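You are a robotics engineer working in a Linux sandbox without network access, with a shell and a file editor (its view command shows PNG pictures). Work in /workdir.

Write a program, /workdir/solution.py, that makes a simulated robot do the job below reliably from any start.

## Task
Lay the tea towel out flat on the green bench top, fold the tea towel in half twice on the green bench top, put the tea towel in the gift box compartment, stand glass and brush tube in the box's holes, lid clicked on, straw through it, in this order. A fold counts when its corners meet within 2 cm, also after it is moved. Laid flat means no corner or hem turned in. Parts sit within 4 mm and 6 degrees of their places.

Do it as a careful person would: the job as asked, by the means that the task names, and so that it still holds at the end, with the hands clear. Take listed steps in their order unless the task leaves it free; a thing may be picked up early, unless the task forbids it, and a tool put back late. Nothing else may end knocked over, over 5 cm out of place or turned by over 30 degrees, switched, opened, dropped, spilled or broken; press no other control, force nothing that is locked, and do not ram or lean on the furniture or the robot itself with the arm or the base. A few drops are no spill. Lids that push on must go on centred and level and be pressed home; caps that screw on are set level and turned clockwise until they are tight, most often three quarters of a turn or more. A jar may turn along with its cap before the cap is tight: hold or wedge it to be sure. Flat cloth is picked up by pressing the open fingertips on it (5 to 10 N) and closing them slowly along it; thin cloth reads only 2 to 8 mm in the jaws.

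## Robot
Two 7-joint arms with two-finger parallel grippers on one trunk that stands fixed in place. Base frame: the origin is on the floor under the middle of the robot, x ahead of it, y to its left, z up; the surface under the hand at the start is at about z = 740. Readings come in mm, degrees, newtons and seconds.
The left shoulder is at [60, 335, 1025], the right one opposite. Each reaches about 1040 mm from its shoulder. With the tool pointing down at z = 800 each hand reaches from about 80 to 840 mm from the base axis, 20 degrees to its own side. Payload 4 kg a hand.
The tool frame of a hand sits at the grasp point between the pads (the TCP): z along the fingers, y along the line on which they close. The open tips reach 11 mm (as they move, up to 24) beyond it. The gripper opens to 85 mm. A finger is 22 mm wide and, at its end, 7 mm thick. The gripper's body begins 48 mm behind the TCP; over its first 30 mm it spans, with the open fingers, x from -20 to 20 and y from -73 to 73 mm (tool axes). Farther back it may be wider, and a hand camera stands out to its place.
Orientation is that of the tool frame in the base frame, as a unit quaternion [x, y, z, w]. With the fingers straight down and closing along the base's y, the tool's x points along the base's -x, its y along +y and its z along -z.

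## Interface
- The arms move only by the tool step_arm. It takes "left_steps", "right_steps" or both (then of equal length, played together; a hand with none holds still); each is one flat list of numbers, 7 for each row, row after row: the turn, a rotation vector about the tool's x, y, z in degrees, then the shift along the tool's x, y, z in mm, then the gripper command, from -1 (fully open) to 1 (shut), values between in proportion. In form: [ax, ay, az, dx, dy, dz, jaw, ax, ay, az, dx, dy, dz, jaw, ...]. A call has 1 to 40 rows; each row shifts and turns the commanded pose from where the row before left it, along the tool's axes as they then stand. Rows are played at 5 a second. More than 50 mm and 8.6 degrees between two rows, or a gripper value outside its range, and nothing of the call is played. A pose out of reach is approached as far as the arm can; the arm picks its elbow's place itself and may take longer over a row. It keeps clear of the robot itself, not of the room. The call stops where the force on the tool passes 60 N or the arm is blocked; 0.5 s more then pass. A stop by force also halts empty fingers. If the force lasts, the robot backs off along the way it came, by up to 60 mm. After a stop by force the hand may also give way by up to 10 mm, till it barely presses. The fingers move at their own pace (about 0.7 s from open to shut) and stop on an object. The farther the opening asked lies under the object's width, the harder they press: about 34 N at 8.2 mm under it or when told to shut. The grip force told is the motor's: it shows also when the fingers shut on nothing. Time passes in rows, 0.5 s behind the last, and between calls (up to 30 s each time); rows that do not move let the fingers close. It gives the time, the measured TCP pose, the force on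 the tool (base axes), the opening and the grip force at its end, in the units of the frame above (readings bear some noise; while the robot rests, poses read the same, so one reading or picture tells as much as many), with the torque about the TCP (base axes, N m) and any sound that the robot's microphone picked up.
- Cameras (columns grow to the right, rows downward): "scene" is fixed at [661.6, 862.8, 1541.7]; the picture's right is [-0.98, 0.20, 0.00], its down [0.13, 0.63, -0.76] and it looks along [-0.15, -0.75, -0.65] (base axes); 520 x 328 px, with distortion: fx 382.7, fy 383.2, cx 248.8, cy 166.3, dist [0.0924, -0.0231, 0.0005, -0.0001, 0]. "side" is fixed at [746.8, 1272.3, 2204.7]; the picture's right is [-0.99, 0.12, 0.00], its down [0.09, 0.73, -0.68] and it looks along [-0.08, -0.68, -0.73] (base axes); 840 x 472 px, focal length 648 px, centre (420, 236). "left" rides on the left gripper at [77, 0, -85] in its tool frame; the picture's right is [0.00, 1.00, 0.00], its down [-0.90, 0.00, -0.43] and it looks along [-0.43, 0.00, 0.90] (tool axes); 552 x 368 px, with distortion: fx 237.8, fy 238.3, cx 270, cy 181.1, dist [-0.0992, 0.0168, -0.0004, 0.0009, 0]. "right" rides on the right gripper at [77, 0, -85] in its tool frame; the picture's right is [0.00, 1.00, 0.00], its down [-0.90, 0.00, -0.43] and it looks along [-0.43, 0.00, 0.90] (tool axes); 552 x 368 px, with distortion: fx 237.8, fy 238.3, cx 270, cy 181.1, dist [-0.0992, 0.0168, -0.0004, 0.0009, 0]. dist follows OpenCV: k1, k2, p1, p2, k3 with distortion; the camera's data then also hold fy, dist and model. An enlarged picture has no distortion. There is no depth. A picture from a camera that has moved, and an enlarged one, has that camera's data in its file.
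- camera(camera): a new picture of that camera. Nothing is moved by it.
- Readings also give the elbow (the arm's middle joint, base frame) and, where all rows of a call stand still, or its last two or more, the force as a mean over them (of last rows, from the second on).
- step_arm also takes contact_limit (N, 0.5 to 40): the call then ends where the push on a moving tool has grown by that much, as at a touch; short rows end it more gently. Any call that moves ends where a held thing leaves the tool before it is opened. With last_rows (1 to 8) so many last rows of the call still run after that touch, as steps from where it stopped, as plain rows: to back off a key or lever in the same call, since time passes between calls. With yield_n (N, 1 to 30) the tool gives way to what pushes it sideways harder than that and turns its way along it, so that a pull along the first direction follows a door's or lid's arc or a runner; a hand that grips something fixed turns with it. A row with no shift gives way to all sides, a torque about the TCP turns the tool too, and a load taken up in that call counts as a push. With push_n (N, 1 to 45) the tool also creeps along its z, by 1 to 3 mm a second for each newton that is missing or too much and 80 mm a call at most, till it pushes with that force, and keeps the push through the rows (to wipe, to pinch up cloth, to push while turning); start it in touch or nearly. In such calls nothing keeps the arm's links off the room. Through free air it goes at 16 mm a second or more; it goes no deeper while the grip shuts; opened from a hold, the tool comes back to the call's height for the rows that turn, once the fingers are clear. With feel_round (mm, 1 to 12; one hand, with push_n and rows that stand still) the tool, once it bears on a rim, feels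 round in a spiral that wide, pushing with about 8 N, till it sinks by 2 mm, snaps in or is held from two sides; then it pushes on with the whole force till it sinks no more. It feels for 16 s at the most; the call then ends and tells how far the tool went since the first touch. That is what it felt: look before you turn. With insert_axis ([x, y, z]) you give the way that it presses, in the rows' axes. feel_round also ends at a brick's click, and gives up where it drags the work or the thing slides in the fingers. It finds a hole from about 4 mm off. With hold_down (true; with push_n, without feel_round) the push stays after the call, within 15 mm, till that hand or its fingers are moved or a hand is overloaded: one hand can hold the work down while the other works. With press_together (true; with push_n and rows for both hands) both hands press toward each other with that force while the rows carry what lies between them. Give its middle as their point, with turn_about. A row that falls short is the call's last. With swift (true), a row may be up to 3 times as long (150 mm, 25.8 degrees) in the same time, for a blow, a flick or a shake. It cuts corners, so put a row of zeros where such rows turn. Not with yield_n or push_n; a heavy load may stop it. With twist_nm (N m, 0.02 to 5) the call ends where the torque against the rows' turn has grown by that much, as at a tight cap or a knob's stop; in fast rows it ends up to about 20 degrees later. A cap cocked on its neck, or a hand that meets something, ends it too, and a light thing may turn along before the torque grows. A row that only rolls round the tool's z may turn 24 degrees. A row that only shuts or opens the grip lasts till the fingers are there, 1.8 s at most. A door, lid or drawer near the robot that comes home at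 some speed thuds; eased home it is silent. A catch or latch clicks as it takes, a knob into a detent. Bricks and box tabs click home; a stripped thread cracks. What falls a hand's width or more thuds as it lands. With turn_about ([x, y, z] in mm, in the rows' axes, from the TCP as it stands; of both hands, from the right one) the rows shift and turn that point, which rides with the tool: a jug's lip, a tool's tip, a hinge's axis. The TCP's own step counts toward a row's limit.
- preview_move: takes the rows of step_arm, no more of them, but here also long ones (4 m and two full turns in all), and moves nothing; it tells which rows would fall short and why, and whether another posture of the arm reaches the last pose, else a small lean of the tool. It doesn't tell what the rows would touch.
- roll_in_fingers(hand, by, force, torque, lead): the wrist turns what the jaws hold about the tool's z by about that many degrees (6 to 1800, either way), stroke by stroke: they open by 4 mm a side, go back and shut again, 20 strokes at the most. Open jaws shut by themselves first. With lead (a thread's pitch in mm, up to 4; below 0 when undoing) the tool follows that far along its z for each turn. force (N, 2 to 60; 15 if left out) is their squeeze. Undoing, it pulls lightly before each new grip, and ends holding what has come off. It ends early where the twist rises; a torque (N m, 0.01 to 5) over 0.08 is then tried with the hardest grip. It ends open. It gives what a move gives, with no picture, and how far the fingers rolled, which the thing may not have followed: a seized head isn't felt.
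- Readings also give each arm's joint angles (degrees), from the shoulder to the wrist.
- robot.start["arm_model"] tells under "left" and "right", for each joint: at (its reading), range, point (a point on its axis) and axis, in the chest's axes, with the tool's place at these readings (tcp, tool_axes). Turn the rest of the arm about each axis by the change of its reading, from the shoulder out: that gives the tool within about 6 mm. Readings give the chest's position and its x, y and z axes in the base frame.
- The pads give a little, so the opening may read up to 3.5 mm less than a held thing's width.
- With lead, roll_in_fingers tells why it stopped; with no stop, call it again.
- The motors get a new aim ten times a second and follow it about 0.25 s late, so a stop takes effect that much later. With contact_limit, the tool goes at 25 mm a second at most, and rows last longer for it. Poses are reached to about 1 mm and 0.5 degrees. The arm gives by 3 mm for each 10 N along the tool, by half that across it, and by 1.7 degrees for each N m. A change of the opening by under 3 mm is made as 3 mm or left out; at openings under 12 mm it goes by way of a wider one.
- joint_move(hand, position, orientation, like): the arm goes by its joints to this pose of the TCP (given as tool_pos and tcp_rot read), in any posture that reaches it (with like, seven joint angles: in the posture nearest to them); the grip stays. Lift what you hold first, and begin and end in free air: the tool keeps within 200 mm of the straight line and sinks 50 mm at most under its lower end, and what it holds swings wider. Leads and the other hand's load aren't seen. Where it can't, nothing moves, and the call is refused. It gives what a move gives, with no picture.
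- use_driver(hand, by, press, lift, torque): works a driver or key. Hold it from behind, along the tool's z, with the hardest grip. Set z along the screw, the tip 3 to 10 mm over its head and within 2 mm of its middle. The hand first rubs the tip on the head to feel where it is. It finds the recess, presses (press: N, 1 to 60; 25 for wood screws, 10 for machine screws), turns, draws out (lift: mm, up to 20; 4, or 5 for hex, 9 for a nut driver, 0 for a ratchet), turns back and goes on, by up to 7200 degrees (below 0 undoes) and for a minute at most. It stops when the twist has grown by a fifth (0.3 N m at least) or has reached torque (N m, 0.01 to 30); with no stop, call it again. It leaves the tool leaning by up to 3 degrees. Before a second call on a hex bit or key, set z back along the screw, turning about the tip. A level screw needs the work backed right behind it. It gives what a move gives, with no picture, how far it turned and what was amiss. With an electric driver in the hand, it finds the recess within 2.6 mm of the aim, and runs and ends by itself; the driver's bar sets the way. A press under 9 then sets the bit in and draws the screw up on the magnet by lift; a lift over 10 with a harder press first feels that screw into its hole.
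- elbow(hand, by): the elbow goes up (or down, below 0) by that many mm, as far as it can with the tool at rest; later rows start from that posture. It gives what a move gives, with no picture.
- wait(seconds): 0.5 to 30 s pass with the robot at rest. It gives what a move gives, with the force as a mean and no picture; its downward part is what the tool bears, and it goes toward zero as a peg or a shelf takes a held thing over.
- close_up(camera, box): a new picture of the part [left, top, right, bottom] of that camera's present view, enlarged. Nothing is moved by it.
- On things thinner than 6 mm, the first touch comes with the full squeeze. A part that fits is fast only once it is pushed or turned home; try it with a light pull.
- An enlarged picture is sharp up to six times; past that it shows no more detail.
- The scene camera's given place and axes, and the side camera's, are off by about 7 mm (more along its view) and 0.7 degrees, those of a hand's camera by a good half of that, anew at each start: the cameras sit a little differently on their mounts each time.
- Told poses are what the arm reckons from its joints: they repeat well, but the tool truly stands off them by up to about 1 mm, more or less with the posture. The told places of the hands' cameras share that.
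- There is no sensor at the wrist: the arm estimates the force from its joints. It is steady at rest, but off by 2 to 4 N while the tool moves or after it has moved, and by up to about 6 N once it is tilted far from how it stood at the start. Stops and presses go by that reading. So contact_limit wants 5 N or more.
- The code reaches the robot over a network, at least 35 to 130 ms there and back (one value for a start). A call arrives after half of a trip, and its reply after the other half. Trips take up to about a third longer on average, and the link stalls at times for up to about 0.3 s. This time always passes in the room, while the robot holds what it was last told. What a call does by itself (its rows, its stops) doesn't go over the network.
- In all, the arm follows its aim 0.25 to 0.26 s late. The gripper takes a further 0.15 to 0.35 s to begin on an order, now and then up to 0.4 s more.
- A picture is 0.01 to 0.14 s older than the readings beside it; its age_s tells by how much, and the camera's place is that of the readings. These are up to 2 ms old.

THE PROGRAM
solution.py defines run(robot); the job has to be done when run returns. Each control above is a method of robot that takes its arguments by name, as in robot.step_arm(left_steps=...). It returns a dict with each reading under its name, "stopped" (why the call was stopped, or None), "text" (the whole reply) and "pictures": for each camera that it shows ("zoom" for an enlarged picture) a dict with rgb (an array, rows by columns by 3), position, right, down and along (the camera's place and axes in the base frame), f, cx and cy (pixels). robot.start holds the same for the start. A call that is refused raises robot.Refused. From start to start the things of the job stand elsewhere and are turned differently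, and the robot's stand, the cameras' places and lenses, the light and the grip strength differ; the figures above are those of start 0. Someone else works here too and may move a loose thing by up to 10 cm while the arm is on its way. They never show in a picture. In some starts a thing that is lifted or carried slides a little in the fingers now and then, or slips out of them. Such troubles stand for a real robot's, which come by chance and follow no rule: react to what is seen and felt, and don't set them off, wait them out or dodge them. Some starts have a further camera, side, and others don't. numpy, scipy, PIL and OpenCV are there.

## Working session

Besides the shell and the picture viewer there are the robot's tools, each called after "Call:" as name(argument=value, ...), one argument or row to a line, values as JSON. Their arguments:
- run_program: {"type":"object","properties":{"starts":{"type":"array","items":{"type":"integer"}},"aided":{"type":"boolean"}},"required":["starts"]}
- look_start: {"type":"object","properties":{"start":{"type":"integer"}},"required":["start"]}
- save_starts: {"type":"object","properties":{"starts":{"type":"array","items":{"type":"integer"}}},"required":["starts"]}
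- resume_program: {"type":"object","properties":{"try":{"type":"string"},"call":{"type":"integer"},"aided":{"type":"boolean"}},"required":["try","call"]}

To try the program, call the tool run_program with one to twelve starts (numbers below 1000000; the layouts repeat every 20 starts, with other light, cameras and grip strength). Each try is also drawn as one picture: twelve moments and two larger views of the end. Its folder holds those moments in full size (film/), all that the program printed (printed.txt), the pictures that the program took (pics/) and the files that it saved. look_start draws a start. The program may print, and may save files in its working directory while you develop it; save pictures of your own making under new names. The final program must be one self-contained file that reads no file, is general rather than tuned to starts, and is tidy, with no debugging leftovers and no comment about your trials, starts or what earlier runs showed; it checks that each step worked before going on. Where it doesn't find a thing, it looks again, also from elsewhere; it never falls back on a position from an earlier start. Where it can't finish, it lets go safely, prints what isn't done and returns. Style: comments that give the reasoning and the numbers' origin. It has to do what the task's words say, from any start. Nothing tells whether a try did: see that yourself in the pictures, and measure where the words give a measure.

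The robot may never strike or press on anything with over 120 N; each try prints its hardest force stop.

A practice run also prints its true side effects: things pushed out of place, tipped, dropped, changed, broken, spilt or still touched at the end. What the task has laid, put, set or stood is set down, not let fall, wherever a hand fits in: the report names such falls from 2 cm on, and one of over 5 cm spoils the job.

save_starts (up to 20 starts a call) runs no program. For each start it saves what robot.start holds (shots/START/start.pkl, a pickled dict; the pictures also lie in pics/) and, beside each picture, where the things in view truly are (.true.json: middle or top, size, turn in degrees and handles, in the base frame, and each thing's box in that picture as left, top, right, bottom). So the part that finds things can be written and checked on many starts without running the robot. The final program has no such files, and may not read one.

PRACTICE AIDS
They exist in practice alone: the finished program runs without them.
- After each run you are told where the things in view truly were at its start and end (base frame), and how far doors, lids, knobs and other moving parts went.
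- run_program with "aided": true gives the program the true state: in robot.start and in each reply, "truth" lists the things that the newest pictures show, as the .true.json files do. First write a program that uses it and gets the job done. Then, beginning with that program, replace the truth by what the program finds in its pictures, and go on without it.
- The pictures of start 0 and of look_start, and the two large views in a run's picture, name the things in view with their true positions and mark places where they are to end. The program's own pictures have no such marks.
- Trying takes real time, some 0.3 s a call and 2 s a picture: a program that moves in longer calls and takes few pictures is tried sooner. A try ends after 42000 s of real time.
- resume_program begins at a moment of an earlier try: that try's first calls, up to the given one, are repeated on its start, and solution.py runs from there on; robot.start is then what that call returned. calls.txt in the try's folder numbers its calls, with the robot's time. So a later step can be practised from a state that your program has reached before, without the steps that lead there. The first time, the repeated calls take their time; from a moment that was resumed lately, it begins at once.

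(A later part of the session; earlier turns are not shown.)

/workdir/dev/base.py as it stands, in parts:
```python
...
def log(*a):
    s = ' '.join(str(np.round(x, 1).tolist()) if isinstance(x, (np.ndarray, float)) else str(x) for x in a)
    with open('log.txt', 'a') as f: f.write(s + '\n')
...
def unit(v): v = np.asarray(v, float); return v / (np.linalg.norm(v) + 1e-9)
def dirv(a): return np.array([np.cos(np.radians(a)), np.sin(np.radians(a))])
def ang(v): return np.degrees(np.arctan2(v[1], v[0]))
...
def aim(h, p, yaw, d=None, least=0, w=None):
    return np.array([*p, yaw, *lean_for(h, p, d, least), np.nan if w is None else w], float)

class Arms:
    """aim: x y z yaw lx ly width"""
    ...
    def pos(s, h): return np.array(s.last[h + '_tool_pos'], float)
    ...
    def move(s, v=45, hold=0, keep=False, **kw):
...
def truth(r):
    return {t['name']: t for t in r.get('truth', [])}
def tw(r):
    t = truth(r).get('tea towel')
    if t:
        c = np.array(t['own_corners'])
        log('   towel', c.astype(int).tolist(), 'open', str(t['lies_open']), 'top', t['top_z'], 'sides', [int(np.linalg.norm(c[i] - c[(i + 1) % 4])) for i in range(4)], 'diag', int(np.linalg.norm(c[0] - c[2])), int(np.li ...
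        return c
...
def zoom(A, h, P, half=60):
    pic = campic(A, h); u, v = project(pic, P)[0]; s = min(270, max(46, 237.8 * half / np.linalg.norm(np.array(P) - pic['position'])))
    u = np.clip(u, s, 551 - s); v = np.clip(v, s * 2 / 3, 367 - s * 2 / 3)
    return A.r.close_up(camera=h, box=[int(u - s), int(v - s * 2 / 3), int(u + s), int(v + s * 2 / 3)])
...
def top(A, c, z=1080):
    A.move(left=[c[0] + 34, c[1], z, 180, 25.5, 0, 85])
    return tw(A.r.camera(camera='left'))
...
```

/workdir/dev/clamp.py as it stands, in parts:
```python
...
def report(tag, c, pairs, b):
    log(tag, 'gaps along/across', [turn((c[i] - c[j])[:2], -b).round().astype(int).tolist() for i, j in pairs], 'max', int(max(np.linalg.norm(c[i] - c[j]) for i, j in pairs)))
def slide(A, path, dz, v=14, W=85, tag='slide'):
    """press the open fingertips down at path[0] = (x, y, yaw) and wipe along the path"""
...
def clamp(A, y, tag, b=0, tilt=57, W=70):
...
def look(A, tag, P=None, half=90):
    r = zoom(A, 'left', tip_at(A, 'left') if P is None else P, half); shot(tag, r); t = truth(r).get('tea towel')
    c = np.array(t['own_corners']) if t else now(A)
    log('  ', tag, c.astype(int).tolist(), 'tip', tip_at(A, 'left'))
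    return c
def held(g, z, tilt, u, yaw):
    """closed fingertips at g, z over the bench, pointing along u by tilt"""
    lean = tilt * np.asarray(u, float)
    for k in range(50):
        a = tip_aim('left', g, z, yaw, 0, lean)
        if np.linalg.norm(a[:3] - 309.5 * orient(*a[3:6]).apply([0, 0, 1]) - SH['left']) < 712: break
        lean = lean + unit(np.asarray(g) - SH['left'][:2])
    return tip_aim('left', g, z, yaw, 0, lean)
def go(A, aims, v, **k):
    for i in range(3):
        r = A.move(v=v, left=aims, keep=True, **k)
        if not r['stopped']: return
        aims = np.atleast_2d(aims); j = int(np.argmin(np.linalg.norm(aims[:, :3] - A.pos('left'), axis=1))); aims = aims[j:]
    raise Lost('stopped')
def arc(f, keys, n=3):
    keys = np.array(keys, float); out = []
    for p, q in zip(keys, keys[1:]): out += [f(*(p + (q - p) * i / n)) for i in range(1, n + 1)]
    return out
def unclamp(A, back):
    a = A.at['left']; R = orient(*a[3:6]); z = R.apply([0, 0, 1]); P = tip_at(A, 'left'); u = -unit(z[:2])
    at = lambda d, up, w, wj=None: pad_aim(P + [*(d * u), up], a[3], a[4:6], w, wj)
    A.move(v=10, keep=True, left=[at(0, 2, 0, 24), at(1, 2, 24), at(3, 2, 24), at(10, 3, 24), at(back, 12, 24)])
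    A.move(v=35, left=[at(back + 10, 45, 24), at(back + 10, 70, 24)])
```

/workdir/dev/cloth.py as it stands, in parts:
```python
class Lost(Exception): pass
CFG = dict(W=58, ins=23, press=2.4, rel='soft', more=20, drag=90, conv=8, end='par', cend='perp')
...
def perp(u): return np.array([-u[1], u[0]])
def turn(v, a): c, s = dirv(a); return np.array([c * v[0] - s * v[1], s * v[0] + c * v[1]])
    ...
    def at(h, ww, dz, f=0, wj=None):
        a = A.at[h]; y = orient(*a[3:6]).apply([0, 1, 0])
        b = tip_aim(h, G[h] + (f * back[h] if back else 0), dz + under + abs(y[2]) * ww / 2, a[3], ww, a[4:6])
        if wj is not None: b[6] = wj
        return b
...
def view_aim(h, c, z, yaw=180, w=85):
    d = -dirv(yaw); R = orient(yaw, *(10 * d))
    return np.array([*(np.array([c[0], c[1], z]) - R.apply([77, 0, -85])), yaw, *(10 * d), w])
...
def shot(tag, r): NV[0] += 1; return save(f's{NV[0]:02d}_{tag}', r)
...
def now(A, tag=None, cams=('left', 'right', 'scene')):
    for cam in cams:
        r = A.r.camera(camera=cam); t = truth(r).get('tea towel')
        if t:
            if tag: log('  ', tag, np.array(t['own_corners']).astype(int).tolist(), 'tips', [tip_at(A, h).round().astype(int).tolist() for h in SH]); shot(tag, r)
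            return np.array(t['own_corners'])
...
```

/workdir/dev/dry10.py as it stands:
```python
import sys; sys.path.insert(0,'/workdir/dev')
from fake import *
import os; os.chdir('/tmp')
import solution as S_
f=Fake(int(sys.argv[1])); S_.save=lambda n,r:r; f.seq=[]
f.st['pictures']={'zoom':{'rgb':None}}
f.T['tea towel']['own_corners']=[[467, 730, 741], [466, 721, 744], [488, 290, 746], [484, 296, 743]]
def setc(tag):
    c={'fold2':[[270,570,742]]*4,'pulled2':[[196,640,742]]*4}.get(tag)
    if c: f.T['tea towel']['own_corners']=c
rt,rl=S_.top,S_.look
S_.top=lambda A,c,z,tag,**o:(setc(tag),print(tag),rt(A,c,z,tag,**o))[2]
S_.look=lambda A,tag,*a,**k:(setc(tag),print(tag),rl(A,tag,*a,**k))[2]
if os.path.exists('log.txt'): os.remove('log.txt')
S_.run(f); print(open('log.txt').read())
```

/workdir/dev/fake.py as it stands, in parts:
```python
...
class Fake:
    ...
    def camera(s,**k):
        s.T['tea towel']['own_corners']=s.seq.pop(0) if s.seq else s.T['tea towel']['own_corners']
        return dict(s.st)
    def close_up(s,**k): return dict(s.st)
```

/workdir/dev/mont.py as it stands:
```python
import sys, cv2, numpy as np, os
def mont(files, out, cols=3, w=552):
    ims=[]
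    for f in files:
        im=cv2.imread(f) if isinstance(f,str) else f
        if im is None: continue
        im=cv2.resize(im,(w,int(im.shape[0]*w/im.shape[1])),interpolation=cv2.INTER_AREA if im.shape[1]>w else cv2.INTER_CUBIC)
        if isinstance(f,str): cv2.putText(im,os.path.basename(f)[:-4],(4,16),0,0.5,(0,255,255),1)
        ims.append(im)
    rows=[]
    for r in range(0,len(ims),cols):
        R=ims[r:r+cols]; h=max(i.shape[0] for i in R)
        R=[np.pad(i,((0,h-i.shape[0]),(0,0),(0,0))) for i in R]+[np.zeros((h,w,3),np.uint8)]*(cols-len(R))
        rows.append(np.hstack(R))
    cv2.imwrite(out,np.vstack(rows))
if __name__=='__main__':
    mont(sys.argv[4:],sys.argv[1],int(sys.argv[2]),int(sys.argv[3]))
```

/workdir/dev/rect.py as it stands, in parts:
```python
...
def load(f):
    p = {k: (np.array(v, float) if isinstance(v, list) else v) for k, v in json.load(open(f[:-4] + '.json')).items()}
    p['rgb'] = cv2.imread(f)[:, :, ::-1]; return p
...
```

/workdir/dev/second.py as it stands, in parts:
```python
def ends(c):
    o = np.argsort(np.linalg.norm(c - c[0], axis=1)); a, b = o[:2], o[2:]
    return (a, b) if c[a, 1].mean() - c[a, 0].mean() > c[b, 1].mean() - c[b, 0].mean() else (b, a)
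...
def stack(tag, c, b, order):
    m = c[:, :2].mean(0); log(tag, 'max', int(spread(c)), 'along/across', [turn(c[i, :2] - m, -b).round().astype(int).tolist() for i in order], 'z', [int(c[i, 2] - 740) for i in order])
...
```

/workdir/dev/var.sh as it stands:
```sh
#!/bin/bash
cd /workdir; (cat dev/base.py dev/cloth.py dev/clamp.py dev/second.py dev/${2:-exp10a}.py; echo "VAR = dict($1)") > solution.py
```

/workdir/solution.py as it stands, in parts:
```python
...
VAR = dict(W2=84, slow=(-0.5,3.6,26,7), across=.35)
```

View /workdir/v/m.png

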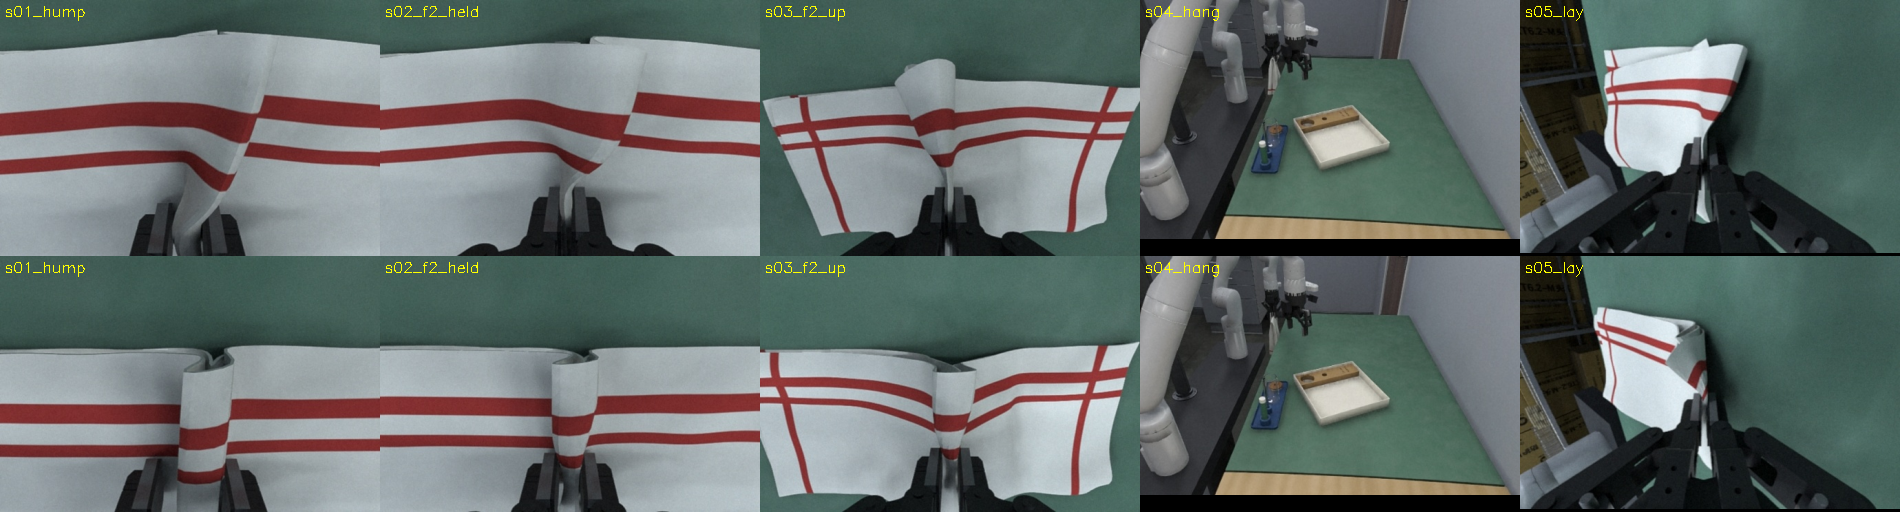

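```bash
cd /workdir
cat > dev/exp11a.py <<'E'
def run(robot):
    try: work(robot)
    except Lost as e: log('LOST', e)
    except Exception:
        import traceback; log('LOST crash', traceback.format_exc())
def to_plane(pic, uv, z):
    uv = np.atleast_2d(uv).astype(float); d = np.array(pic['along']) + np.outer((uv[:, 0] - pic['cx']) / pic['f'], pic['right']) + np.outer((uv[:, 1] - pic['cy']) / pic['f'], pic['down'])
    return (np.array(pic['position']) + d * ((z - pic['position'][2]) / d[:, 2])[:, None])[:, :2]
def outline(pic):
    im = pic['rgb'].astype(float); m = ((im[..., 0] > 95) & (im[..., 0] > .8 * im[..., 1])).astype(np.uint8)
    m = cv2.morphologyEx(m, cv2.MORPH_CLOSE, np.ones((3, 3)))
    return to_plane(pic, max(cv2.findContours(m, cv2.RETR_EXTERNAL, cv2.CHAIN_APPROX_NONE)[0], key=cv2.contourArea)[:, 0], 744)
def near_end(A, p, tag):
    A.move(left=view_aim('left', p, 1060)); r = A.r.close_up(camera='left', box=[100, 0, 440, 226]); c = tw(shot(tag, r))
    if r['pictures']['zoom']['rgb'] is None: return c, np.array([XE + 20., 630]), np.array([1., 0])
    P = outline(r['pictures']['zoom']); P = P[P[:, 0] < P[:, 0].min() + 110]
    (cx, cy), (w, h), a = cv2.minAreaRect(P.astype(np.float32)); u = dirv((a + 45) % 90 - 45); s, t = P @ u, P @ perp(u)
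    m = u * np.percentile(s, 8) + perp(u) * (t.min() + t.max()) / 2; log('end', m, ang(u), 'width', t.max() - t.min())
    return c, m, u
def work(robot):
    global XE
    A = Arms(robot); r = robot.camera(camera='left'); T = truth(r); T.update(truth(robot.camera(camera='scene'))); T.update(truth(robot.camera(camera='right'))); XE = 230.
    A.at['left'][3] = 180
    CFG.update(over=24, off=68, path='high', tilt=50, diag=34); CFG.update(VAR)
    c = np.array(T['tea towel']['own_corners']); nr, fr = ends(c); Y = 620; wide = 140; over = CFG['over']
    frame = lambda c: (c[nr, :2].mean(0), c[fr, :2].mean(0), unit(c[nr, :2].mean(0) - c[fr, :2].mean(0)))
    pn, pf, u = frame(c); m = (pn + pf) / 2 + perp(u) * wide / 2; b = ang(u) % 360
    slide(A, [[*m, b + 90], [XE + 290, Y, 270]], 0.5, tag='turn')
    c, m, u = near_end(A, [XE + 150, Y + 30], 'turned')
    slide(A, [[*(m + 50 * u), 180 + ang(u)], [XE + 70, Y + 20, 180]], 0.5, tag='pull')
    c, m, u = near_end(A, [XE + 100, Y + 20], 'pulled')
    slide(A, [[*(m + 60 * u), 180 + ang(u)], [XE + 60 - over, Y + 20, 180]], 0.5, tag='pull'); c = now(A, 'over', ('left',)); report('PULLED', c, [nr, fr], 180)
    g0 = np.array([XE, c[nr, 1].mean() - CFG['off']]); c = clamp(A, g0[1], 'k1'); d_in = over - 6
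    pn, pf, u = frame(c); u = -u; b = ang(u); H = lambda x, z, t: held(g0 + x * u, z, t, u, 270 + b); T2 = CFG['tilt']
    if CFG['path'] == 'high': keys = [(-6, 8, 57), (-60, 60, 55), (-120, 100, 50), (-70, 170, 20), (20, 170, -15), (100, 110, -45), (150, 50, -T2)]
    else: keys = [(-6, 8, 57), (-60, 40, 57), (-165, 50, 57), (-140, 95, 20), (-90, 100, -20), (0, 70, -T2), (150, 45, -T2)]
    go(A, arc(H, keys[:5]), 30); look(A, 'f2_mid', half=170); go(A, arc(H, keys[4:]), 30)
    c = look(A, 'f2_near', half=170); pf = c[fr, :2].mean(0); g = pf - d_in * u - CFG['off'] * perp(u)
    go(A, held(g, 10, -T2, u, 270 + b), 14); look(A, 'f2_over', half=130)
    unclamp(A, 30); A.move(left=[N, N, 900, N, 0, 0, N]); m = pf + turn([-105, -wide / 2], b)
    c = top(A, m + [20, 0], 1040, 'fold2'); stack('FOLD2', c, b + 90, [*nr, *fr])
E
dev/var.sh "off=68" exp11a; sed -e "s/'fold2':\[\[270,570,742\]\]\*4,/'over':[[206,710,742]]*2+[[640,700,742]]*2,'f2_near':[[380,700,742]]*2+[[440,700,742]]*2,/" -e "s/^if os.path.exists/rn=S_.now; S_.now=lambda A,tag=None,*a:(setc(tag),rn(A,tag,*a))[1]\nif os.path.exists/" dev/dry10.py > dev/dry11.py; python3 dev/dry11.py 6 | cut -c1-150 | grep -E "unreach|LOST|Error|^[a-z0-9_]*$" | tr '\n' ' '; dev/var.sh "off=16, path='low'" exp11a; python3 dev/dry11.py 6 | cut -c1-150 | grep -E "unreach|LOST|Error|^[a-z0-9_]*$" | tr '\n' ' '; dev/var.sh "off=68" exp11a
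```

```text
k1_before k1_under k1_shut f2_mid f2_near f2_over unreachable left [471. 631. 851.] 2.0 [-18.  75.  29.  32.   1. 117. -52.] fold2  k1_before k1_under k1_shut f2_mid f2_near f2_over unreachable left [462. 683. 793.] 3.0 [-23.  84.  33.  21.  -3. 117. -49.] unreachable left [472. 683. 851.] 11.0 [-22.  77.  32.  25.   0. 117. -47.] fold2  
```

Call:
resume_program(
  try="011_start6",
  call=38,
  aided=true,
)

```text
start 6: the program ran to its end; ended at 141 s after 37 calls; force stops 0; side effects: none; picture: runs/018_start6/film.png
truly, at the start (base frame, mm): tea towel middle [412.0, 457.0, 762.0], its own corners [[502.0, 554.0, 743.0], [498.0, 468.0, 741.0], [312.0, 367.0, 741.0], [459.0, 485.0, 771.0]], 22% lying open; green bench top top [630.0, 280.0, 740.0], turned 90.0 degrees; gift box compartment top [581.0, 8.0, 744.0], turned -64.0 degrees; gift box middle [565.0, 40.0, 760.0], turned -64.0 degrees; gift glass middle [302.0, -25.0, 801.0], turned 91.0 degrees; short steel straw middle [303.0, -95.0, 822.0], turned 91.0 degrees; green brush tube middle [303.0, -151.0, 801.0], turned 91.0 degrees; dark gift lid middle [301.0, 57.0, 753.0], turned 91.0 degrees; narrow parts tray middle [302.0, -43.0, 754.0], turned -89.0 degrees
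truly, at the end (base frame, mm): tea towel middle [380.0, 637.0, 745.0], its own corners [[485.0, 702.0, 749.0], [480.0, 701.0, 748.0], [485.0, 706.0, 747.0], [480.0, 701.0, 741.0]], 26% lying open; green bench top top [630.0, 280.0, 740.0], turned 90.0 degrees; gift box compartment top [581.0, 8.0, 744.0], turned -64.0 degrees; gift box middle [565.0, 40.0, 760.0], turned -64.0 degrees; gift glass middle [302.0, -25.0, 801.0], turned 91.0 degrees; short steel straw middle [303.0, -95.0, 822.0], turned 91.0 degrees; green brush tube middle [303.0, -151.0, 801.0], turned 91.0 degrees; dark gift lid middle [301.0, 57.0, 753.0], turned 91.0 degrees; narrow parts tray middle [302.0, -43.0, 754.0], turned -89.0 degrees
```

```bash
cd /workdir; for d in runs/018*; do grep -v -E "^   (towel|lay|hang)" $d/log.txt | cut -c1-200; done; python3 dev/mont.py v/m.png 5 380 runs/018*/s*.jpg
```

```text
turn F [-0.6, -0.8, 4.6] [-1.6, -3.3, 4.4]
end [306.9, 640.9] -4.5 width 145.5
pull F [-0.1, -1.2, 8.2] [3.5, -0.7, 6.7]
end [250.5, 639.8] -0.9 width 145.6
pull F [-0.8, -2.3, 8.7] [3.6, -0.5, 6.3]
   over [[207, 710, 734], [213, 708, 743], [645, 699, 746], [639, 694, 743]] tips [[266, 641, 810], [400, 93, 990]]
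PULLED gaps along/across [[6, -2], [6, 5]] max 11
   k1_before [[207, 710, 734], [213, 708, 743], [645, 699, 746], [639, 694, 743]] tip [188.7, 640.0, 726.3]
   k1_under [[207, 710, 734], [213, 708, 743], [645, 699, 746], [639, 694, 743]] tip [243.4, 640.0, 727.2]
CLAMP k1 w 2.8 35.6 F [0.3, -0.5, -1.4] q [-140, 70, -40, 125, -34, 21, 59]
   k1_shut [[202, 707, 744], [209, 705, 744], [642, 700, 746], [637, 695, 743]] tip [224.7, 639.7, 744.7]
   f2_mid [[261, 706, 929], [302, 667, 907], [484, 706, 746], [479, 701, 743]] tip [250.6, 640.4, 912.0]
   f2_near [[403, 702, 800], [411, 688, 773], [484, 706, 746], [479, 701, 743]] tip [380.6, 637.8, 796.9]
   f2_over [[483, 700, 767], [480, 699, 752], [484, 705, 750], [480, 701, 741]] tip [462.8, 635.1, 756.2]
  SHORT left 50.5 er_width: 84.7 | right_grasp_force: 0.1 | right_joint angles: [47.8, 34.0, -6.3, 68.0, 3.7, 77.9, -8.7] | right_elbow: [222.0, -159.9, 1373.9] | left joints allow a turn about the to
fold2 t 141.0 real 396
FOLD2 max 9 along/across [[0, -3], [-2, 2], [-2, 2], [4, -2]] z [9, 8, 1, 7]
```

View /workdir/v/m.png

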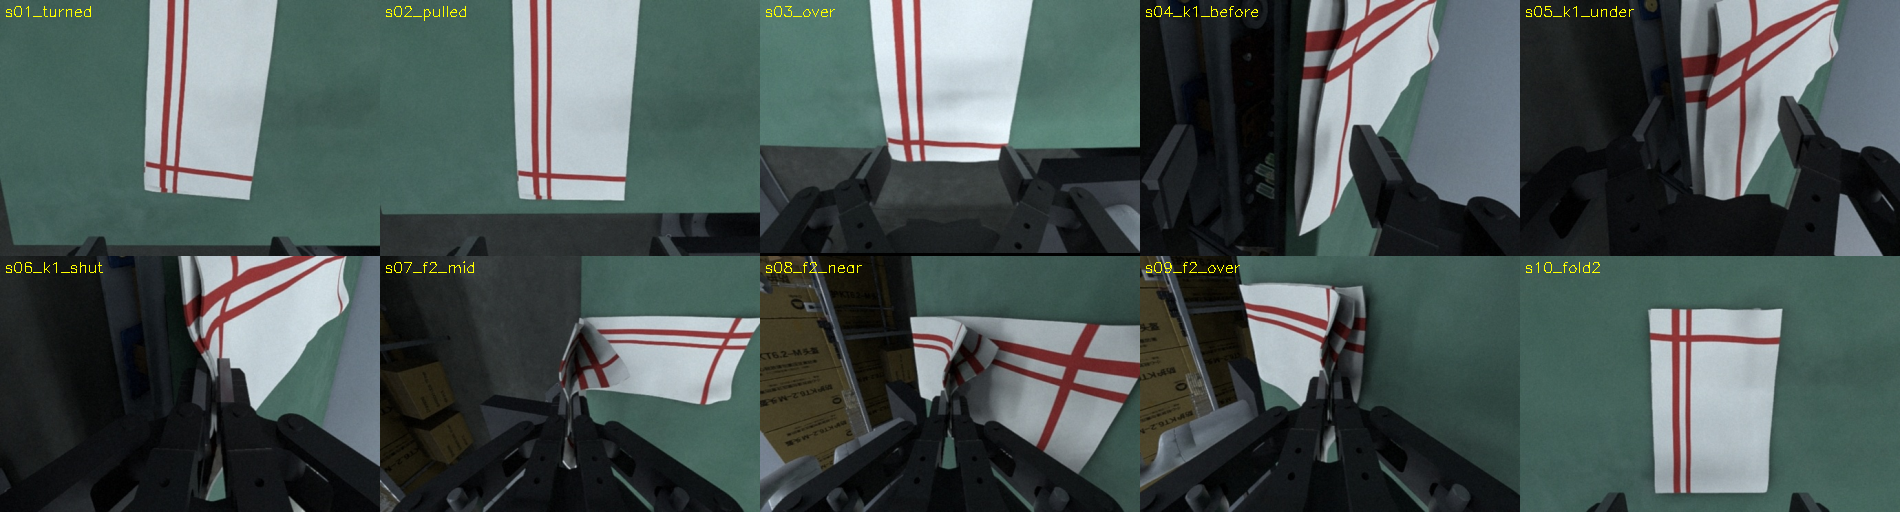

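```bash
cd /workdir
python3 - <<'E'
import json
T={}
for c in ('scene','left','right','side'):
    try:
        d=json.load(open(f'/workdir/shots/0/pics/000_{c}.true.json'))
    except Exception as e: continue
    for t in d['things']: T[t['name']]=t
    print([k for k in d if k!='things'])
for k,t in T.items(): print({a:b for a,b in t.items() if a!='box'})
import pickle,numpy as np
for i in range(20):
    T={}
    S=pickle.load(open(f'/workdir/shots/{i}/start.pkl','rb'))
    for c in S['pictures']:
        for t in json.load(open(f'/workdir/shots/{i}/pics/000_{c}.true.json'))['things']: T[t['name']]=t
    g=lambda n:(np.round(T[n]['centre']).astype(int).tolist(),int(T[n]['yaw'])) if n in T else None
    print(i,list(S['pictures']),'box',g('gift box'),'tray',g('narrow parts tray'),'glass',g('gift glass'),[n for n in T if n not in('gift box','narrow parts tray','gift glass','tea towel','green bench top','gift box compartment','short steel straw','green brush tube','dark gift lid')],np.round(S['chest position'],1).tolist(), S['left_tool_pos'], S['right_tool_pos'])
E
```

```text
['time_s']
['time_s']
['time_s']
['time_s']
{'name': 'tea towel', 'centre': [381.0, 438.0, 765.0], 'corners': [[302.0, 489.0, 741.0], [358.0, 333.0, 789.0], [402.0, 356.0, 784.0], [478.0, 547.0, 762.0]], 'top_z': 810.0, 'own_corners': [[478.0, 547.0, 762.0], [465.0, 467.0, 747.0], [316.0, 411.0, 777.0], [357.0, 493.0, 779.0]], 'lies_open': 0.17}
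{'name': 'green bench top', 'top': [630.0, 230.0, 740.0], 'size': [1250.0, 800.0], 'yaw': 90.0}
{'name': 'gift box compartment', 'top': [529.0, -76.0, 744.0], 'size': [218.0, 280.0], 'yaw': -94.0}
{'name': 'gift box', 'centre': [531.0, -40.0, 760.0], 'size': [300.0, 290.0, 40.0], 'yaw': -94.0, 'tilt': 0, 'foot_top_z': [740.0, 780.0]}
{'name': 'gift glass', 'centre': [297.0, -28.0, 801.0], 'size': [56.0, 56.0, 112.0], 'yaw': 91.0, 'tilt': 0, 'foot_top_z': [745.0, 857.0]}
{'name': 'short steel straw', 'centre': [298.0, -98.0, 822.0], 'size': [8.0, 8.0, 155.0], 'yaw': 91.0, 'tilt': 0, 'foot_top_z': [745.0, 900.0]}
{'name': 'green brush tube', 'centre': [299.0, -154.0, 801.0], 'size': [21.0, 21.0, 112.0], 'yaw': 91.0, 'tilt': 0, 'foot_top_z': [745.0, 857.0]}
{'name': 'dark gift lid', 'centre': [295.0, 54.0, 753.0], 'size': [55.0, 55.0, 17.0], 'yaw': 91.0, 'tilt': 0, 'foot_top_z': [745.0, 762.0]}
{'name': 'narrow parts tray', 'centre': [297.0, -46.0, 754.0], 'size': [280.0, 95.0, 29.0], 'yaw': -89.0, 'tilt': 0, 'foot_top_z': [740.0, 769.0]}
0 ['scene', 'right', 'left', 'side'] box ([531, -40, 760], -94) tray ([297, -46, 754], -89) glass ([297, -28, 801], 91) [] [-0.0, -0.1, 1024.8] [509.9, 189.5, 1049.9] [492.7, -230.1, 1007.3]
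1 ['scene', 'right', 'left', 'side'] box ([588, -17, 760], 0) tray ([313, -49, 754], -91) glass ([314, -31, 801], 89) [] [-0.1, -0.2, 1024.8] [442.7, 123.8, 1045.3] [447.5, -309.1, 1083.9]
2 ['scene', 'right', 'left', 'side'] box ([623, 77, 760], 43) tray ([304, 17, 754], -93) glass ([305, 35, 801], 87) [] [0.2, -0.1, 1024.9] [508.1, 193.4, 1035.5] [501.7, -209.9, 993.1]
3 ['scene', 'right', 'left', 'side'] box ([609, 68, 760], 103) tray ([291, -62, 754], -90) glass ([291, -44, 801], 90) [] [-0.1, 0.1, 1024.6] [505.3, 199.4, 1022.1] [501.3, -209.4, 1005.6]
4 ['scene', 'right', 'left', 'side'] box ([641, 29, 760], -71) tray ([366, -64, 754], -91) glass ([366, -46, 801], 89) [] [0.0, -0.2, 1024.8] [438.6, 138.0, 1047.7] [540.9, -317.4, 987.9]
5 ['scene', 'right', 'left', 'side'] box ([576, 6, 760], -92) tray ([305, -52, 754], -94) glass ([306, -34, 801], 86) [] [-0.0, 0.0, 1024.7] [431.6, 159.3, 1094.4] [477.6, -260.3, 1076.5]
6 ['scene', 'right', 'left', 'side'] box ([565, 40, 760], -64) tray ([302, -43, 754], -89) glass ([302, -25, 801], 91) [] [0.1, -0.2, 1024.9] [443.1, 122.7, 1063.3] [506.8, -196.4, 1045.2]
7 ['scene', 'right', 'left', 'side'] box ([582, -35, 760], -82) tray ([300, -52, 754], -91) glass ([300, -34, 801], 89) [] [0.0, 0.0, 1024.8] [515.9, 171.2, 1013.1] [512.3, -335.4, 1002.3]
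8 ['scene', 'right', 'left', 'side'] box ([674, 14, 760], 11) tray ([317, -77, 754], -89) glass ([317, -59, 801], 91) [] [-0.2, 0.0, 1024.8] [528.6, 125.2, 998.9] [486.5, -242.5, 984.9]
9 ['scene', 'right', 'left', 'side'] box ([549, 41, 760], 93) tray ([324, -114, 754], -90) glass ([324, -96, 801], 90) [] [0.0, 0.0, 1024.8] [453.1, 79.5, 1070.1] [471.0, -272.4, 1061.3]
10 ['scene', 'right', 'left', 'side'] box ([539, -145, 760], -94) tray ([303, -51, 754], -88) glass ([303, -33, 801], 92) [] [-0.1, 0.0, 1024.8] [514.0, 176.6, 984.7] [510.5, -330.5, 984.9]
11 ['scene', 'right', 'left', 'side'] box ([609, 45, 760], 114) tray ([300, -96, 754], -88) glass ([300, -78, 801], 92) [] [0.1, -0.0, 1024.9] [436.5, 144.5, 1092.9] [483.6, -247.6, 1024.1]
12 ['scene', 'right', 'left', 'side'] box ([557, -10, 760], -72) tray ([297, -91, 754], -88) glass ([297, -73, 801], 92) [] [0.0, -0.1, 1024.8] [511.3, 184.0, 1010.4] [491.3, -303.0, 1017.2]
13 ['scene', 'right', 'left', 'side'] box ([575, 54, 760], -104) tray ([314, 7, 754], -88) glass ([313, 25, 801], 92) [] [0.0, 0.2, 1024.8] [488.6, 238.5, 1041.2] [521.0, -265.2, 1004.4]
14 ['scene', 'right', 'left', 'side'] box ([580, 7, 760], 114) tray ([308, -62, 754], -84) glass ([306, -44, 801], 96) [] [-0.0, -0.1, 1024.8] [528.0, 129.4, 996.9] [448.7, -307.0, 1046.3]
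15 ['scene', 'right', 'left', 'side'] box ([588, 94, 760], 92) tray ([339, -82, 754], -90) glass ([339, -64, 801], 90) [] [-0.0, 0.0, 1024.8] [521.3, 153.0, 1018.1] [470.6, -271.5, 1078.7]
16 ['scene', 'right', 'left', 'side'] box ([549, 87, 760], 86) tray ([298, -84, 754], -93) glass ([299, -66, 801], 87) [] [-0.1, -0.2, 1024.7] [513.1, 178.7, 1033.9] [494.0, -227.8, 1037.9]
17 ['scene', 'right', 'left', 'side'] box ([567, -2, 760], -80) tray ([305, -79, 754], -86) glass ([304, -61, 801], 94) [] [-0.1, -0.1, 1024.9] [520.9, 155.2, 984.2] [449.4, -305.7, 1053.1]
18 ['scene', 'right', 'left', 'side'] box ([568, -12, 760], -68) tray ([301, -44, 754], -87) glass ([300, -26, 801], 93) [] [0.0, -0.1, 1024.9] [447.7, 104.5, 1069.2] [463.0, -285.7, 1015.9]
19 ['scene', 'right', 'left', 'side'] box ([576, 83, 760], -87) tray ([304, 26, 754], -93) glass ([304, 44, 801], 87) [] [-0.0, -0.2, 1024.8] [500.7, 211.3, 1013.2] [499.1, -215.5, 1026.7]
```

View /workdir/start0/pics/000_right.png

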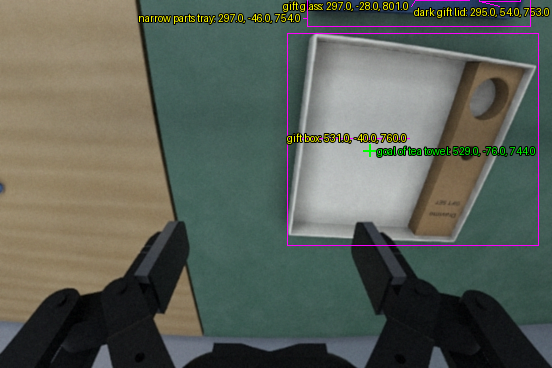

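```bash
cd /workdir; cat > dev/survey.py <<'E'
def run(robot):
    A = Arms(robot); T = truth(robot.start); out = []
    def snap(tag, h, box=None):
        r = robot.camera(camera=h) if box is None else robot.close_up(camera=h, box=box)
        p = list(r['pictures'].values())[0]
        out.append(dict(tag=tag, h=h, pic=p, pos=A.pos(h), quat=A.last[h + '_tcp_rot'], w=A.last[h + '_gripper_width'], box=box, truth=r.get('truth')))
    B = np.array(T['gift box']['centre']); R = np.array(T['narrow parts tray']['centre']); m = (B + R) / 2
    snap('start', 'right'); snap('start', 'left')
    A.move(left=aim('left', [400, 500, 1100], 180, w=85), right=view_aim('right', [480, -30], 1250, -180)); snap('wide', 'right')
    for h, yaws, other in (('right', (-180, -90, -270), {}), ('left', (180, 270, 90), {})):
        if h == 'left': A.move(right=aim('right', [400, -450, 1100], -180, w=85))
        for yaw in yaws:
            A.move(**{h: view_aim(h, [min(B[0], 520), B[1]], 1120, yaw)}); snap('box', h); snap('boxz', h, [100, 0, 440, 226])
        if h == 'right':
            for yaw in (-180, -90):
                A.move(right=view_aim(h, R + [30, 0, 0], 1090, yaw)); snap('tray', h); snap('trayz', h, [100, 0, 440, 226])
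            for name in ('dark gift lid', 'gift glass', 'green brush tube'):
                P = np.array(T[name]['centre'])
                A.move(right=[P[0] + 10, P[1], 960, -180, 0, 0, 85]); r = zoom(A, h, P, 70); out.append(dict(tag=name, h=h, pic=r['pictures']['zoom'], pos=A.pos(h), quat=A.last[h + '_tcp_rot'], truth=r.get('truth')))
    pickle.dump(out, open('survey.pkl', 'wb'))
E
cat dev/base.py dev/cloth.py dev/survey.py > solution.py
```

```text
(no output)
```

Call:
run_program(
  starts=[1,2,4,8,9,10,15,19],
  aided=true,
)

```text
start 1: the program ran to its end; ended at 46 s after 35 calls; force stops 0; side effects: none; picture: runs/019_start1/film.png
truly, at the start (base frame, mm): tea towel middle [424.0, 399.0, 760.0], its own corners [[540.0, 507.0, 751.0], [529.0, 403.0, 754.0], [305.0, 335.0, 741.0], [460.0, 445.0, 791.0]], 23% lying open; green bench top top [630.0, 230.0, 740.0], turned 90.0 degrees; gift box compartment top [624.0, -17.0, 744.0], turned 0.0 degrees; gift box middle [588.0, -17.0, 760.0], turned 0.0 degrees; gift glass middle [314.0, -31.0, 801.0], turned 89.0 degrees; short steel straw middle [313.0, -101.0, 822.0], turned 89.0 degrees; green brush tube middle [312.0, -157.0, 801.0], turned 89.0 degrees; dark gift lid middle [314.0, 51.0, 753.0], turned 89.0 degrees; narrow parts tray middle [313.0, -49.0, 754.0], turned -91.0 degrees
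truly, at the end (base frame, mm): tea towel middle [424.0, 399.0, 760.0], its own corners [[540.0, 507.0, 751.0], [529.0, 403.0, 754.0], [305.0, 335.0, 741.0], [460.0, 445.0, 791.0]], 23% lying open; green bench top top [630.0, 230.0, 740.0], turned 90.0 degrees; gift box compartment top [624.0, -17.0, 744.0], turned 0.0 degrees; gift box middle [588.0, -17.0, 760.0], turned 0.0 degrees; gift glass middle [314.0, -31.0, 801.0], turned 89.0 degrees; short steel straw middle [313.0, -101.0, 822.0], turned 89.0 degrees; green brush tube middle [312.0, -157.0, 801.0], turned 89.0 degrees; dark gift lid middle [314.0, 51.0, 753.0], turned 89.0 degrees; narrow parts tray middle [313.0, -49.0, 754.0], turned -91.0 degrees

start 2: the program ran to its end; ended at 44 s after 35 calls; force stops 0; side effects: none; picture: runs/019_start2/film.png
truly, at the start (base frame, mm): tea towel middle [440.0, 440.0, 765.0], its own corners [[537.0, 543.0, 748.0], [520.0, 448.0, 742.0], [348.0, 357.0, 741.0], [416.0, 488.0, 788.0]], 19% lying open; green bench top top [630.0, 280.0, 740.0], turned 90.0 degrees; gift box compartment top [649.0, 102.0, 744.0], turned 43.0 degrees; gift box middle [623.0, 77.0, 760.0], turned 43.0 degrees; gift glass middle [305.0, 35.0, 801.0], turned 87.0 degrees; short steel straw middle [301.0, -35.0, 822.0], turned 87.0 degrees; green brush tube middle [299.0, -91.0, 801.0], turned 87.0 degrees; dark gift lid middle [309.0, 117.0, 753.0], turned 87.0 degrees; narrow parts tray middle [304.0, 17.0, 754.0], turned -93.0 degrees
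truly, at the end (base frame, mm): tea towel middle [440.0, 440.0, 765.0], its own corners [[537.0, 543.0, 748.0], [520.0, 448.0, 742.0], [348.0, 357.0, 741.0], [416.0, 488.0, 788.0]], 19% lying open; green bench top top [630.0, 280.0, 740.0], turned 90.0 degrees; gift box compartment top [649.0, 102.0, 744.0], turned 43.0 degrees; gift box middle [623.0, 77.0, 760.0], turned 43.0 degrees; gift glass middle [305.0, 35.0, 801.0], turned 87.0 degrees; short steel straw middle [301.0, -35.0, 822.0], turned 87.0 degrees; green brush tube middle [299.0, -91.0, 801.0], turned 87.0 degrees; dark gift lid middle [309.0, 117.0, 753.0], turned 87.0 degrees; narrow parts tray middle [304.0, 17.0, 754.0], turned -93.0 degrees

start 4: the program ran to its end; ended at 41 s after 35 calls; force stops 0; side effects: none; picture: runs/019_start4/film.png
truly, at the start (base frame, mm): tea towel middle [502.0, 482.0, 760.0], its own corners [[609.0, 583.0, 765.0], [577.0, 494.0, 743.0], [408.0, 396.0, 741.0], [581.0, 525.0, 775.0]], 22% lying open; green bench top top [680.0, 280.0, 740.0], turned 90.0 degrees; gift box compartment top [653.0, -5.0, 744.0], turned -71.0 degrees; gift box middle [641.0, 29.0, 760.0], turned -71.0 degrees; gift glass middle [366.0, -46.0, 801.0], turned 89.0 degrees; short steel straw middle [365.0, -117.0, 822.0], turned 89.0 degrees; green brush tube middle [364.0, -172.0, 801.0], turned 89.0 degrees; dark gift lid middle [368.0, 35.0, 753.0], turned 89.0 degrees; narrow parts tray middle [366.0, -64.0, 754.0], turned -91.0 degrees
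truly, at the end (base frame, mm): tea towel middle [502.0, 482.0, 760.0], its own corners [[609.0, 583.0, 765.0], [577.0, 494.0, 743.0], [408.0, 396.0, 741.0], [581.0, 525.0, 775.0]], 22% lying open; green bench top top [680.0, 280.0, 740.0], turned 90.0 degrees; gift box compartment top [653.0, -5.0, 744.0], turned -71.0 degrees; gift box middle [641.0, 29.0, 760.0], turned -71.0 degrees; gift glass middle [366.0, -46.0, 801.0], turned 89.0 degrees; short steel straw middle [365.0, -117.0, 822.0], turned 89.0 degrees; green brush tube middle [364.0, -172.0, 801.0], turned 89.0 degrees; dark gift lid middle [368.0, 35.0, 753.0], turned 89.0 degrees; narrow parts tray middle [366.0, -64.0, 754.0], turned -91.0 degrees

start 8: the program ran to its end; ended at 44 s after 35 calls; force stops 0; side effects: none; picture: runs/019_start8/film.png
truly, at the start (base frame, mm): tea towel middle [455.0, 444.0, 768.0], its own corners [[553.0, 548.0, 760.0], [540.0, 455.0, 747.0], [389.0, 351.0, 741.0], [433.0, 521.0, 775.0]], 18% lying open; green bench top top [630.0, 230.0, 740.0], turned 90.0 degrees; gift box compartment top [709.0, 21.0, 744.0], turned 11.0 degrees; gift box middle [674.0, 14.0, 760.0], turned 11.0 degrees; gift glass middle [317.0, -59.0, 801.0], turned 91.0 degrees; short steel straw middle [318.0, -129.0, 822.0], turned 91.0 degrees; green brush tube middle [319.0, -185.0, 801.0], turned 91.0 degrees; dark gift lid middle [315.0, 23.0, 753.0], turned 91.0 degrees; narrow parts tray middle [317.0, -77.0, 754.0], turned -89.0 degrees
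truly, at the end (base frame, mm): tea towel middle [455.0, 444.0, 768.0], its own corners [[553.0, 548.0, 760.0], [540.0, 455.0, 747.0], [389.0, 351.0, 741.0], [433.0, 521.0, 775.0]], 18% lying open; green bench top top [630.0, 230.0, 740.0], turned 90.0 degrees; gift box compartment top [709.0, 21.0, 744.0], turned 11.0 degrees; gift box middle [674.0, 14.0, 760.0], turned 11.0 degrees; gift glass middle [317.0, -59.0, 801.0], turned 91.0 degrees; short steel straw middle [318.0, -129.0, 822.0], turned 91.0 degrees; green brush tube middle [319.0, -185.0, 801.0], turned 91.0 degrees; dark gift lid middle [315.0, 23.0, 753.0], turned 91.0 degrees; narrow parts tray middle [317.0, -77.0, 754.0], turned -89.0 degrees

start 9: the program ran to its end; ended at 42 s after 35 calls; force stops 0; side effects: none; picture: runs/019_start9/film.png
truly, at the start (base frame, mm): tea towel middle [489.0, 417.0, 761.0], its own corners [[629.0, 481.0, 751.0], [611.0, 406.0, 741.0], [372.0, 345.0, 741.0], [468.0, 497.0, 754.0]], 23% lying open; green bench top top [630.0, 230.0, 740.0], turned 90.0 degrees; gift box compartment top [547.0, 77.0, 744.0], turned 93.0 degrees; gift box middle [549.0, 41.0, 760.0], turned 93.0 degrees; gift glass middle [324.0, -96.0, 801.0], turned 90.0 degrees; short steel straw middle [325.0, -166.0, 822.0], turned 90.0 degrees; green brush tube middle [325.0, -222.0, 801.0], turned 90.0 degrees; dark gift lid middle [324.0, -14.0, 753.0], turned 90.0 degrees; narrow parts tray middle [324.0, -114.0, 754.0], turned -90.0 degrees
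truly, at the end (base frame, mm): tea towel middle [489.0, 417.0, 761.0], its own corners [[629.0, 481.0, 751.0], [611.0, 406.0, 741.0], [372.0, 345.0, 741.0], [468.0, 497.0, 754.0]], 23% lying open; green bench top top [630.0, 230.0, 740.0], turned 90.0 degrees; gift box compartment top [547.0, 77.0, 744.0], turned 93.0 degrees; gift box middle [549.0, 41.0, 760.0], turned 93.0 degrees; gift glass middle [324.0, -96.0, 801.0], turned 90.0 degrees; short steel straw middle [325.0, -166.0, 822.0], turned 90.0 degrees; green brush tube middle [325.0, -222.0, 801.0], turned 90.0 degrees; dark gift lid middle [324.0, -14.0, 753.0], turned 90.0 degrees; narrow parts tray middle [324.0, -114.0, 754.0], turned -90.0 degrees

start 10: the program ran to its end; ended at 40 s after 35 calls; force stops 0; side effects: none; picture: runs/019_start10/film.png
truly, at the start (base frame, mm): tea towel middle [373.0, 376.0, 764.0], its own corners [[433.0, 502.0, 755.0], [477.0, 387.0, 741.0], [287.0, 290.0, 741.0], [412.0, 370.0, 763.0]], 21% lying open; green bench top top [630.0, 230.0, 740.0], turned 90.0 degrees; gift box compartment top [537.0, -181.0, 744.0], turned -94.0 degrees; gift box middle [539.0, -145.0, 760.0], turned -94.0 degrees; gift glass middle [303.0, -33.0, 801.0], turned 92.0 degrees; short steel straw middle [305.0, -103.0, 822.0], turned 92.0 degrees; green brush tube middle [307.0, -158.0, 801.0], turned 92.0 degrees; dark gift lid middle [300.0, 49.0, 753.0], turned 92.0 degrees; narrow parts tray middle [303.0, -51.0, 754.0], turned -88.0 degrees
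truly, at the end (base frame, mm): tea towel middle [373.0, 376.0, 764.0], its own corners [[433.0, 502.0, 755.0], [477.0, 387.0, 741.0], [287.0, 290.0, 741.0], [412.0, 370.0, 763.0]], 21% lying open; green bench top top [630.0, 230.0, 740.0], turned 90.0 degrees; gift box compartment top [537.0, -181.0, 744.0], turned -94.0 degrees; gift box middle [539.0, -145.0, 760.0], turned -94.0 degrees; gift glass middle [303.0, -33.0, 801.0], turned 92.0 degrees; short steel straw middle [305.0, -103.0, 822.0], turned 92.0 degrees; green brush tube middle [307.0, -158.0, 801.0], turned 92.0 degrees; dark gift lid middle [300.0, 49.0, 753.0], turned 92.0 degrees; narrow parts tray middle [303.0, -51.0, 754.0], turned -88.0 degrees

start 15: the program ran to its end; ended at 46 s after 35 calls; force stops 0; side effects: none; picture: runs/019_start15/film.png
truly, at the start (base frame, mm): tea towel middle [411.0, 395.0, 761.0], its own corners [[540.0, 489.0, 760.0], [531.0, 405.0, 741.0], [334.0, 366.0, 741.0], [347.0, 464.0, 744.0]], 24% lying open; green bench top top [630.0, 230.0, 740.0], turned 90.0 degrees; gift box compartment top [587.0, 130.0, 744.0], turned 92.0 degrees; gift box middle [588.0, 94.0, 760.0], turned 92.0 degrees; gift glass middle [339.0, -64.0, 801.0], turned 90.0 degrees; short steel straw middle [340.0, -134.0, 822.0], turned 90.0 degrees; green brush tube middle [340.0, -190.0, 801.0], turned 90.0 degrees; dark gift lid middle [339.0, 18.0, 753.0], turned 90.0 degrees; narrow parts tray middle [339.0, -82.0, 754.0], turned -90.0 degrees
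truly, at the end (base frame, mm): tea towel middle [411.0, 395.0, 761.0], its own corners [[540.0, 489.0, 760.0], [531.0, 405.0, 741.0], [334.0, 366.0, 741.0], [347.0, 464.0, 744.0]], 24% lying open; green bench top top [630.0, 230.0, 740.0], turned 90.0 degrees; gift box compartment top [587.0, 130.0, 744.0], turned 92.0 degrees; gift box middle [588.0, 94.0, 760.0], turned 92.0 degrees; gift glass middle [339.0, -64.0, 801.0], turned 90.0 degrees; short steel straw middle [340.0, -134.0, 822.0], turned 90.0 degrees; green brush tube middle [340.0, -190.0, 801.0], turned 90.0 degrees; dark gift lid middle [339.0, 18.0, 753.0], turned 90.0 degrees; narrow parts tray middle [339.0, -82.0, 754.0], turned -90.0 degrees

start 19: the program ran to its end; ended at 42 s after 35 calls; force stops 0; side effects: none; picture: runs/019_start19/film.png
truly, at the start (base frame, mm): tea towel middle [481.0, 544.0, 763.0], its own corners [[607.0, 624.0, 750.0], [598.0, 544.0, 741.0], [359.0, 498.0, 741.0], [539.0, 574.0, 787.0]], 24% lying open; green bench top top [630.0, 330.0, 740.0], turned 90.0 degrees; gift box compartment top [578.0, 47.0, 744.0], turned -87.0 degrees; gift box middle [576.0, 83.0, 760.0], turned -87.0 degrees; gift glass middle [304.0, 44.0, 801.0], turned 87.0 degrees; short steel straw middle [301.0, -26.0, 822.0], turned 87.0 degrees; green brush tube middle [298.0, -82.0, 801.0], turned 87.0 degrees; dark gift lid middle [309.0, 126.0, 753.0], turned 87.0 degrees; narrow parts tray middle [304.0, 26.0, 754.0], turned -93.0 degrees
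truly, at the end (base frame, mm): tea towel middle [481.0, 544.0, 763.0], its own corners [[607.0, 624.0, 750.0], [598.0, 544.0, 741.0], [359.0, 498.0, 741.0], [539.0, 574.0, 787.0]], 24% lying open; green bench top top [630.0, 330.0, 740.0], turned 90.0 degrees; gift box compartment top [578.0, 47.0, 744.0], turned -87.0 degrees; gift box middle [576.0, 83.0, 760.0], turned -87.0 degrees; gift glass middle [304.0, 44.0, 801.0], turned 87.0 degrees; short steel straw middle [301.0, -26.0, 822.0], turned 87.0 degrees; green brush tube middle [298.0, -82.0, 801.0], turned 87.0 degrees; dark gift lid middle [309.0, 126.0, 753.0], turned 87.0 degrees; narrow parts tray middle [304.0, 26.0, 754.0], turned -93.0 degrees
```

```bash
cd /workdir; mkdir -p v/s; python3 - <<'E'
import pickle,cv2,numpy as np
for s in (1,2,4,8,9,10,15,19):
    D=pickle.load(open(f'runs/019_start{s}/survey.pkl','rb'))
    for i,d in enumerate(D): cv2.imwrite(f'v/s/{s}_{i:02d}_{d["tag"].split()[-1]}.png',d['pic']['rgb'][:,:,::-1])
print([(i,d['tag']) for i,d in enumerate(D)]); print({k:v for k,v in D[3]['pic'].items() if k!='rgb'}); print({k:v for k,v in D[4]['pic'].items() if k!='rgb'})
E
python3 dev/mont.py v/m.png 3 552 v/s/1_02* v/s/1_03* v/s/1_04* v/s/1_09* v/s/1_10* v/s/1_12* v/s/1_13* v/s/1_14* v/s/1_15*
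```

```text
[(0, 'start'), (1, 'start'), (2, 'wide'), (3, 'box'), (4, 'boxz'), (5, 'box'), (6, 'boxz'), (7, 'box'), (8, 'boxz'), (9, 'tray'), (10, 'trayz'), (11, 'tray'), (12, 'trayz'), (13, 'dark gift lid'), (14, 'gift glass'), (15, 'green brush tube'), (16, 'box'), (17, 'boxz'), (18, 'box'), (19, 'boxz'), (20, 'box'), (21, 'boxz')]
{'position': array([ 519.8,   84. , 1119.4]), 'right': array([ 0.0014, -1.    ,  0.0061]), 'down': array([-9.650e-01,  3.000e-04,  2.625e-01]), 'along': array([-0.2625, -0.0063, -0.965 ]), 'f': 237.8, 'cx': 270.0, 'cy': 181.1, 'fy': 238.3, 'dist': array([-0.0992,  0.0168, -0.0004,  0.0009,  0.    ]), 'model': 'radial', 'age_s': 0.05}
{'position': array([ 520. ,   83.6, 1119.1]), 'right': array([ 0.0012, -1.    ,  0.0056]), 'down': array([-9.650e-01,  3.000e-04,  2.623e-01]), 'along': array([-0.2623, -0.0057, -0.965 ]), 'f': 346.4, 'cx': 276.9, 'cy': 298.3, 'age_s': 0.04}
```

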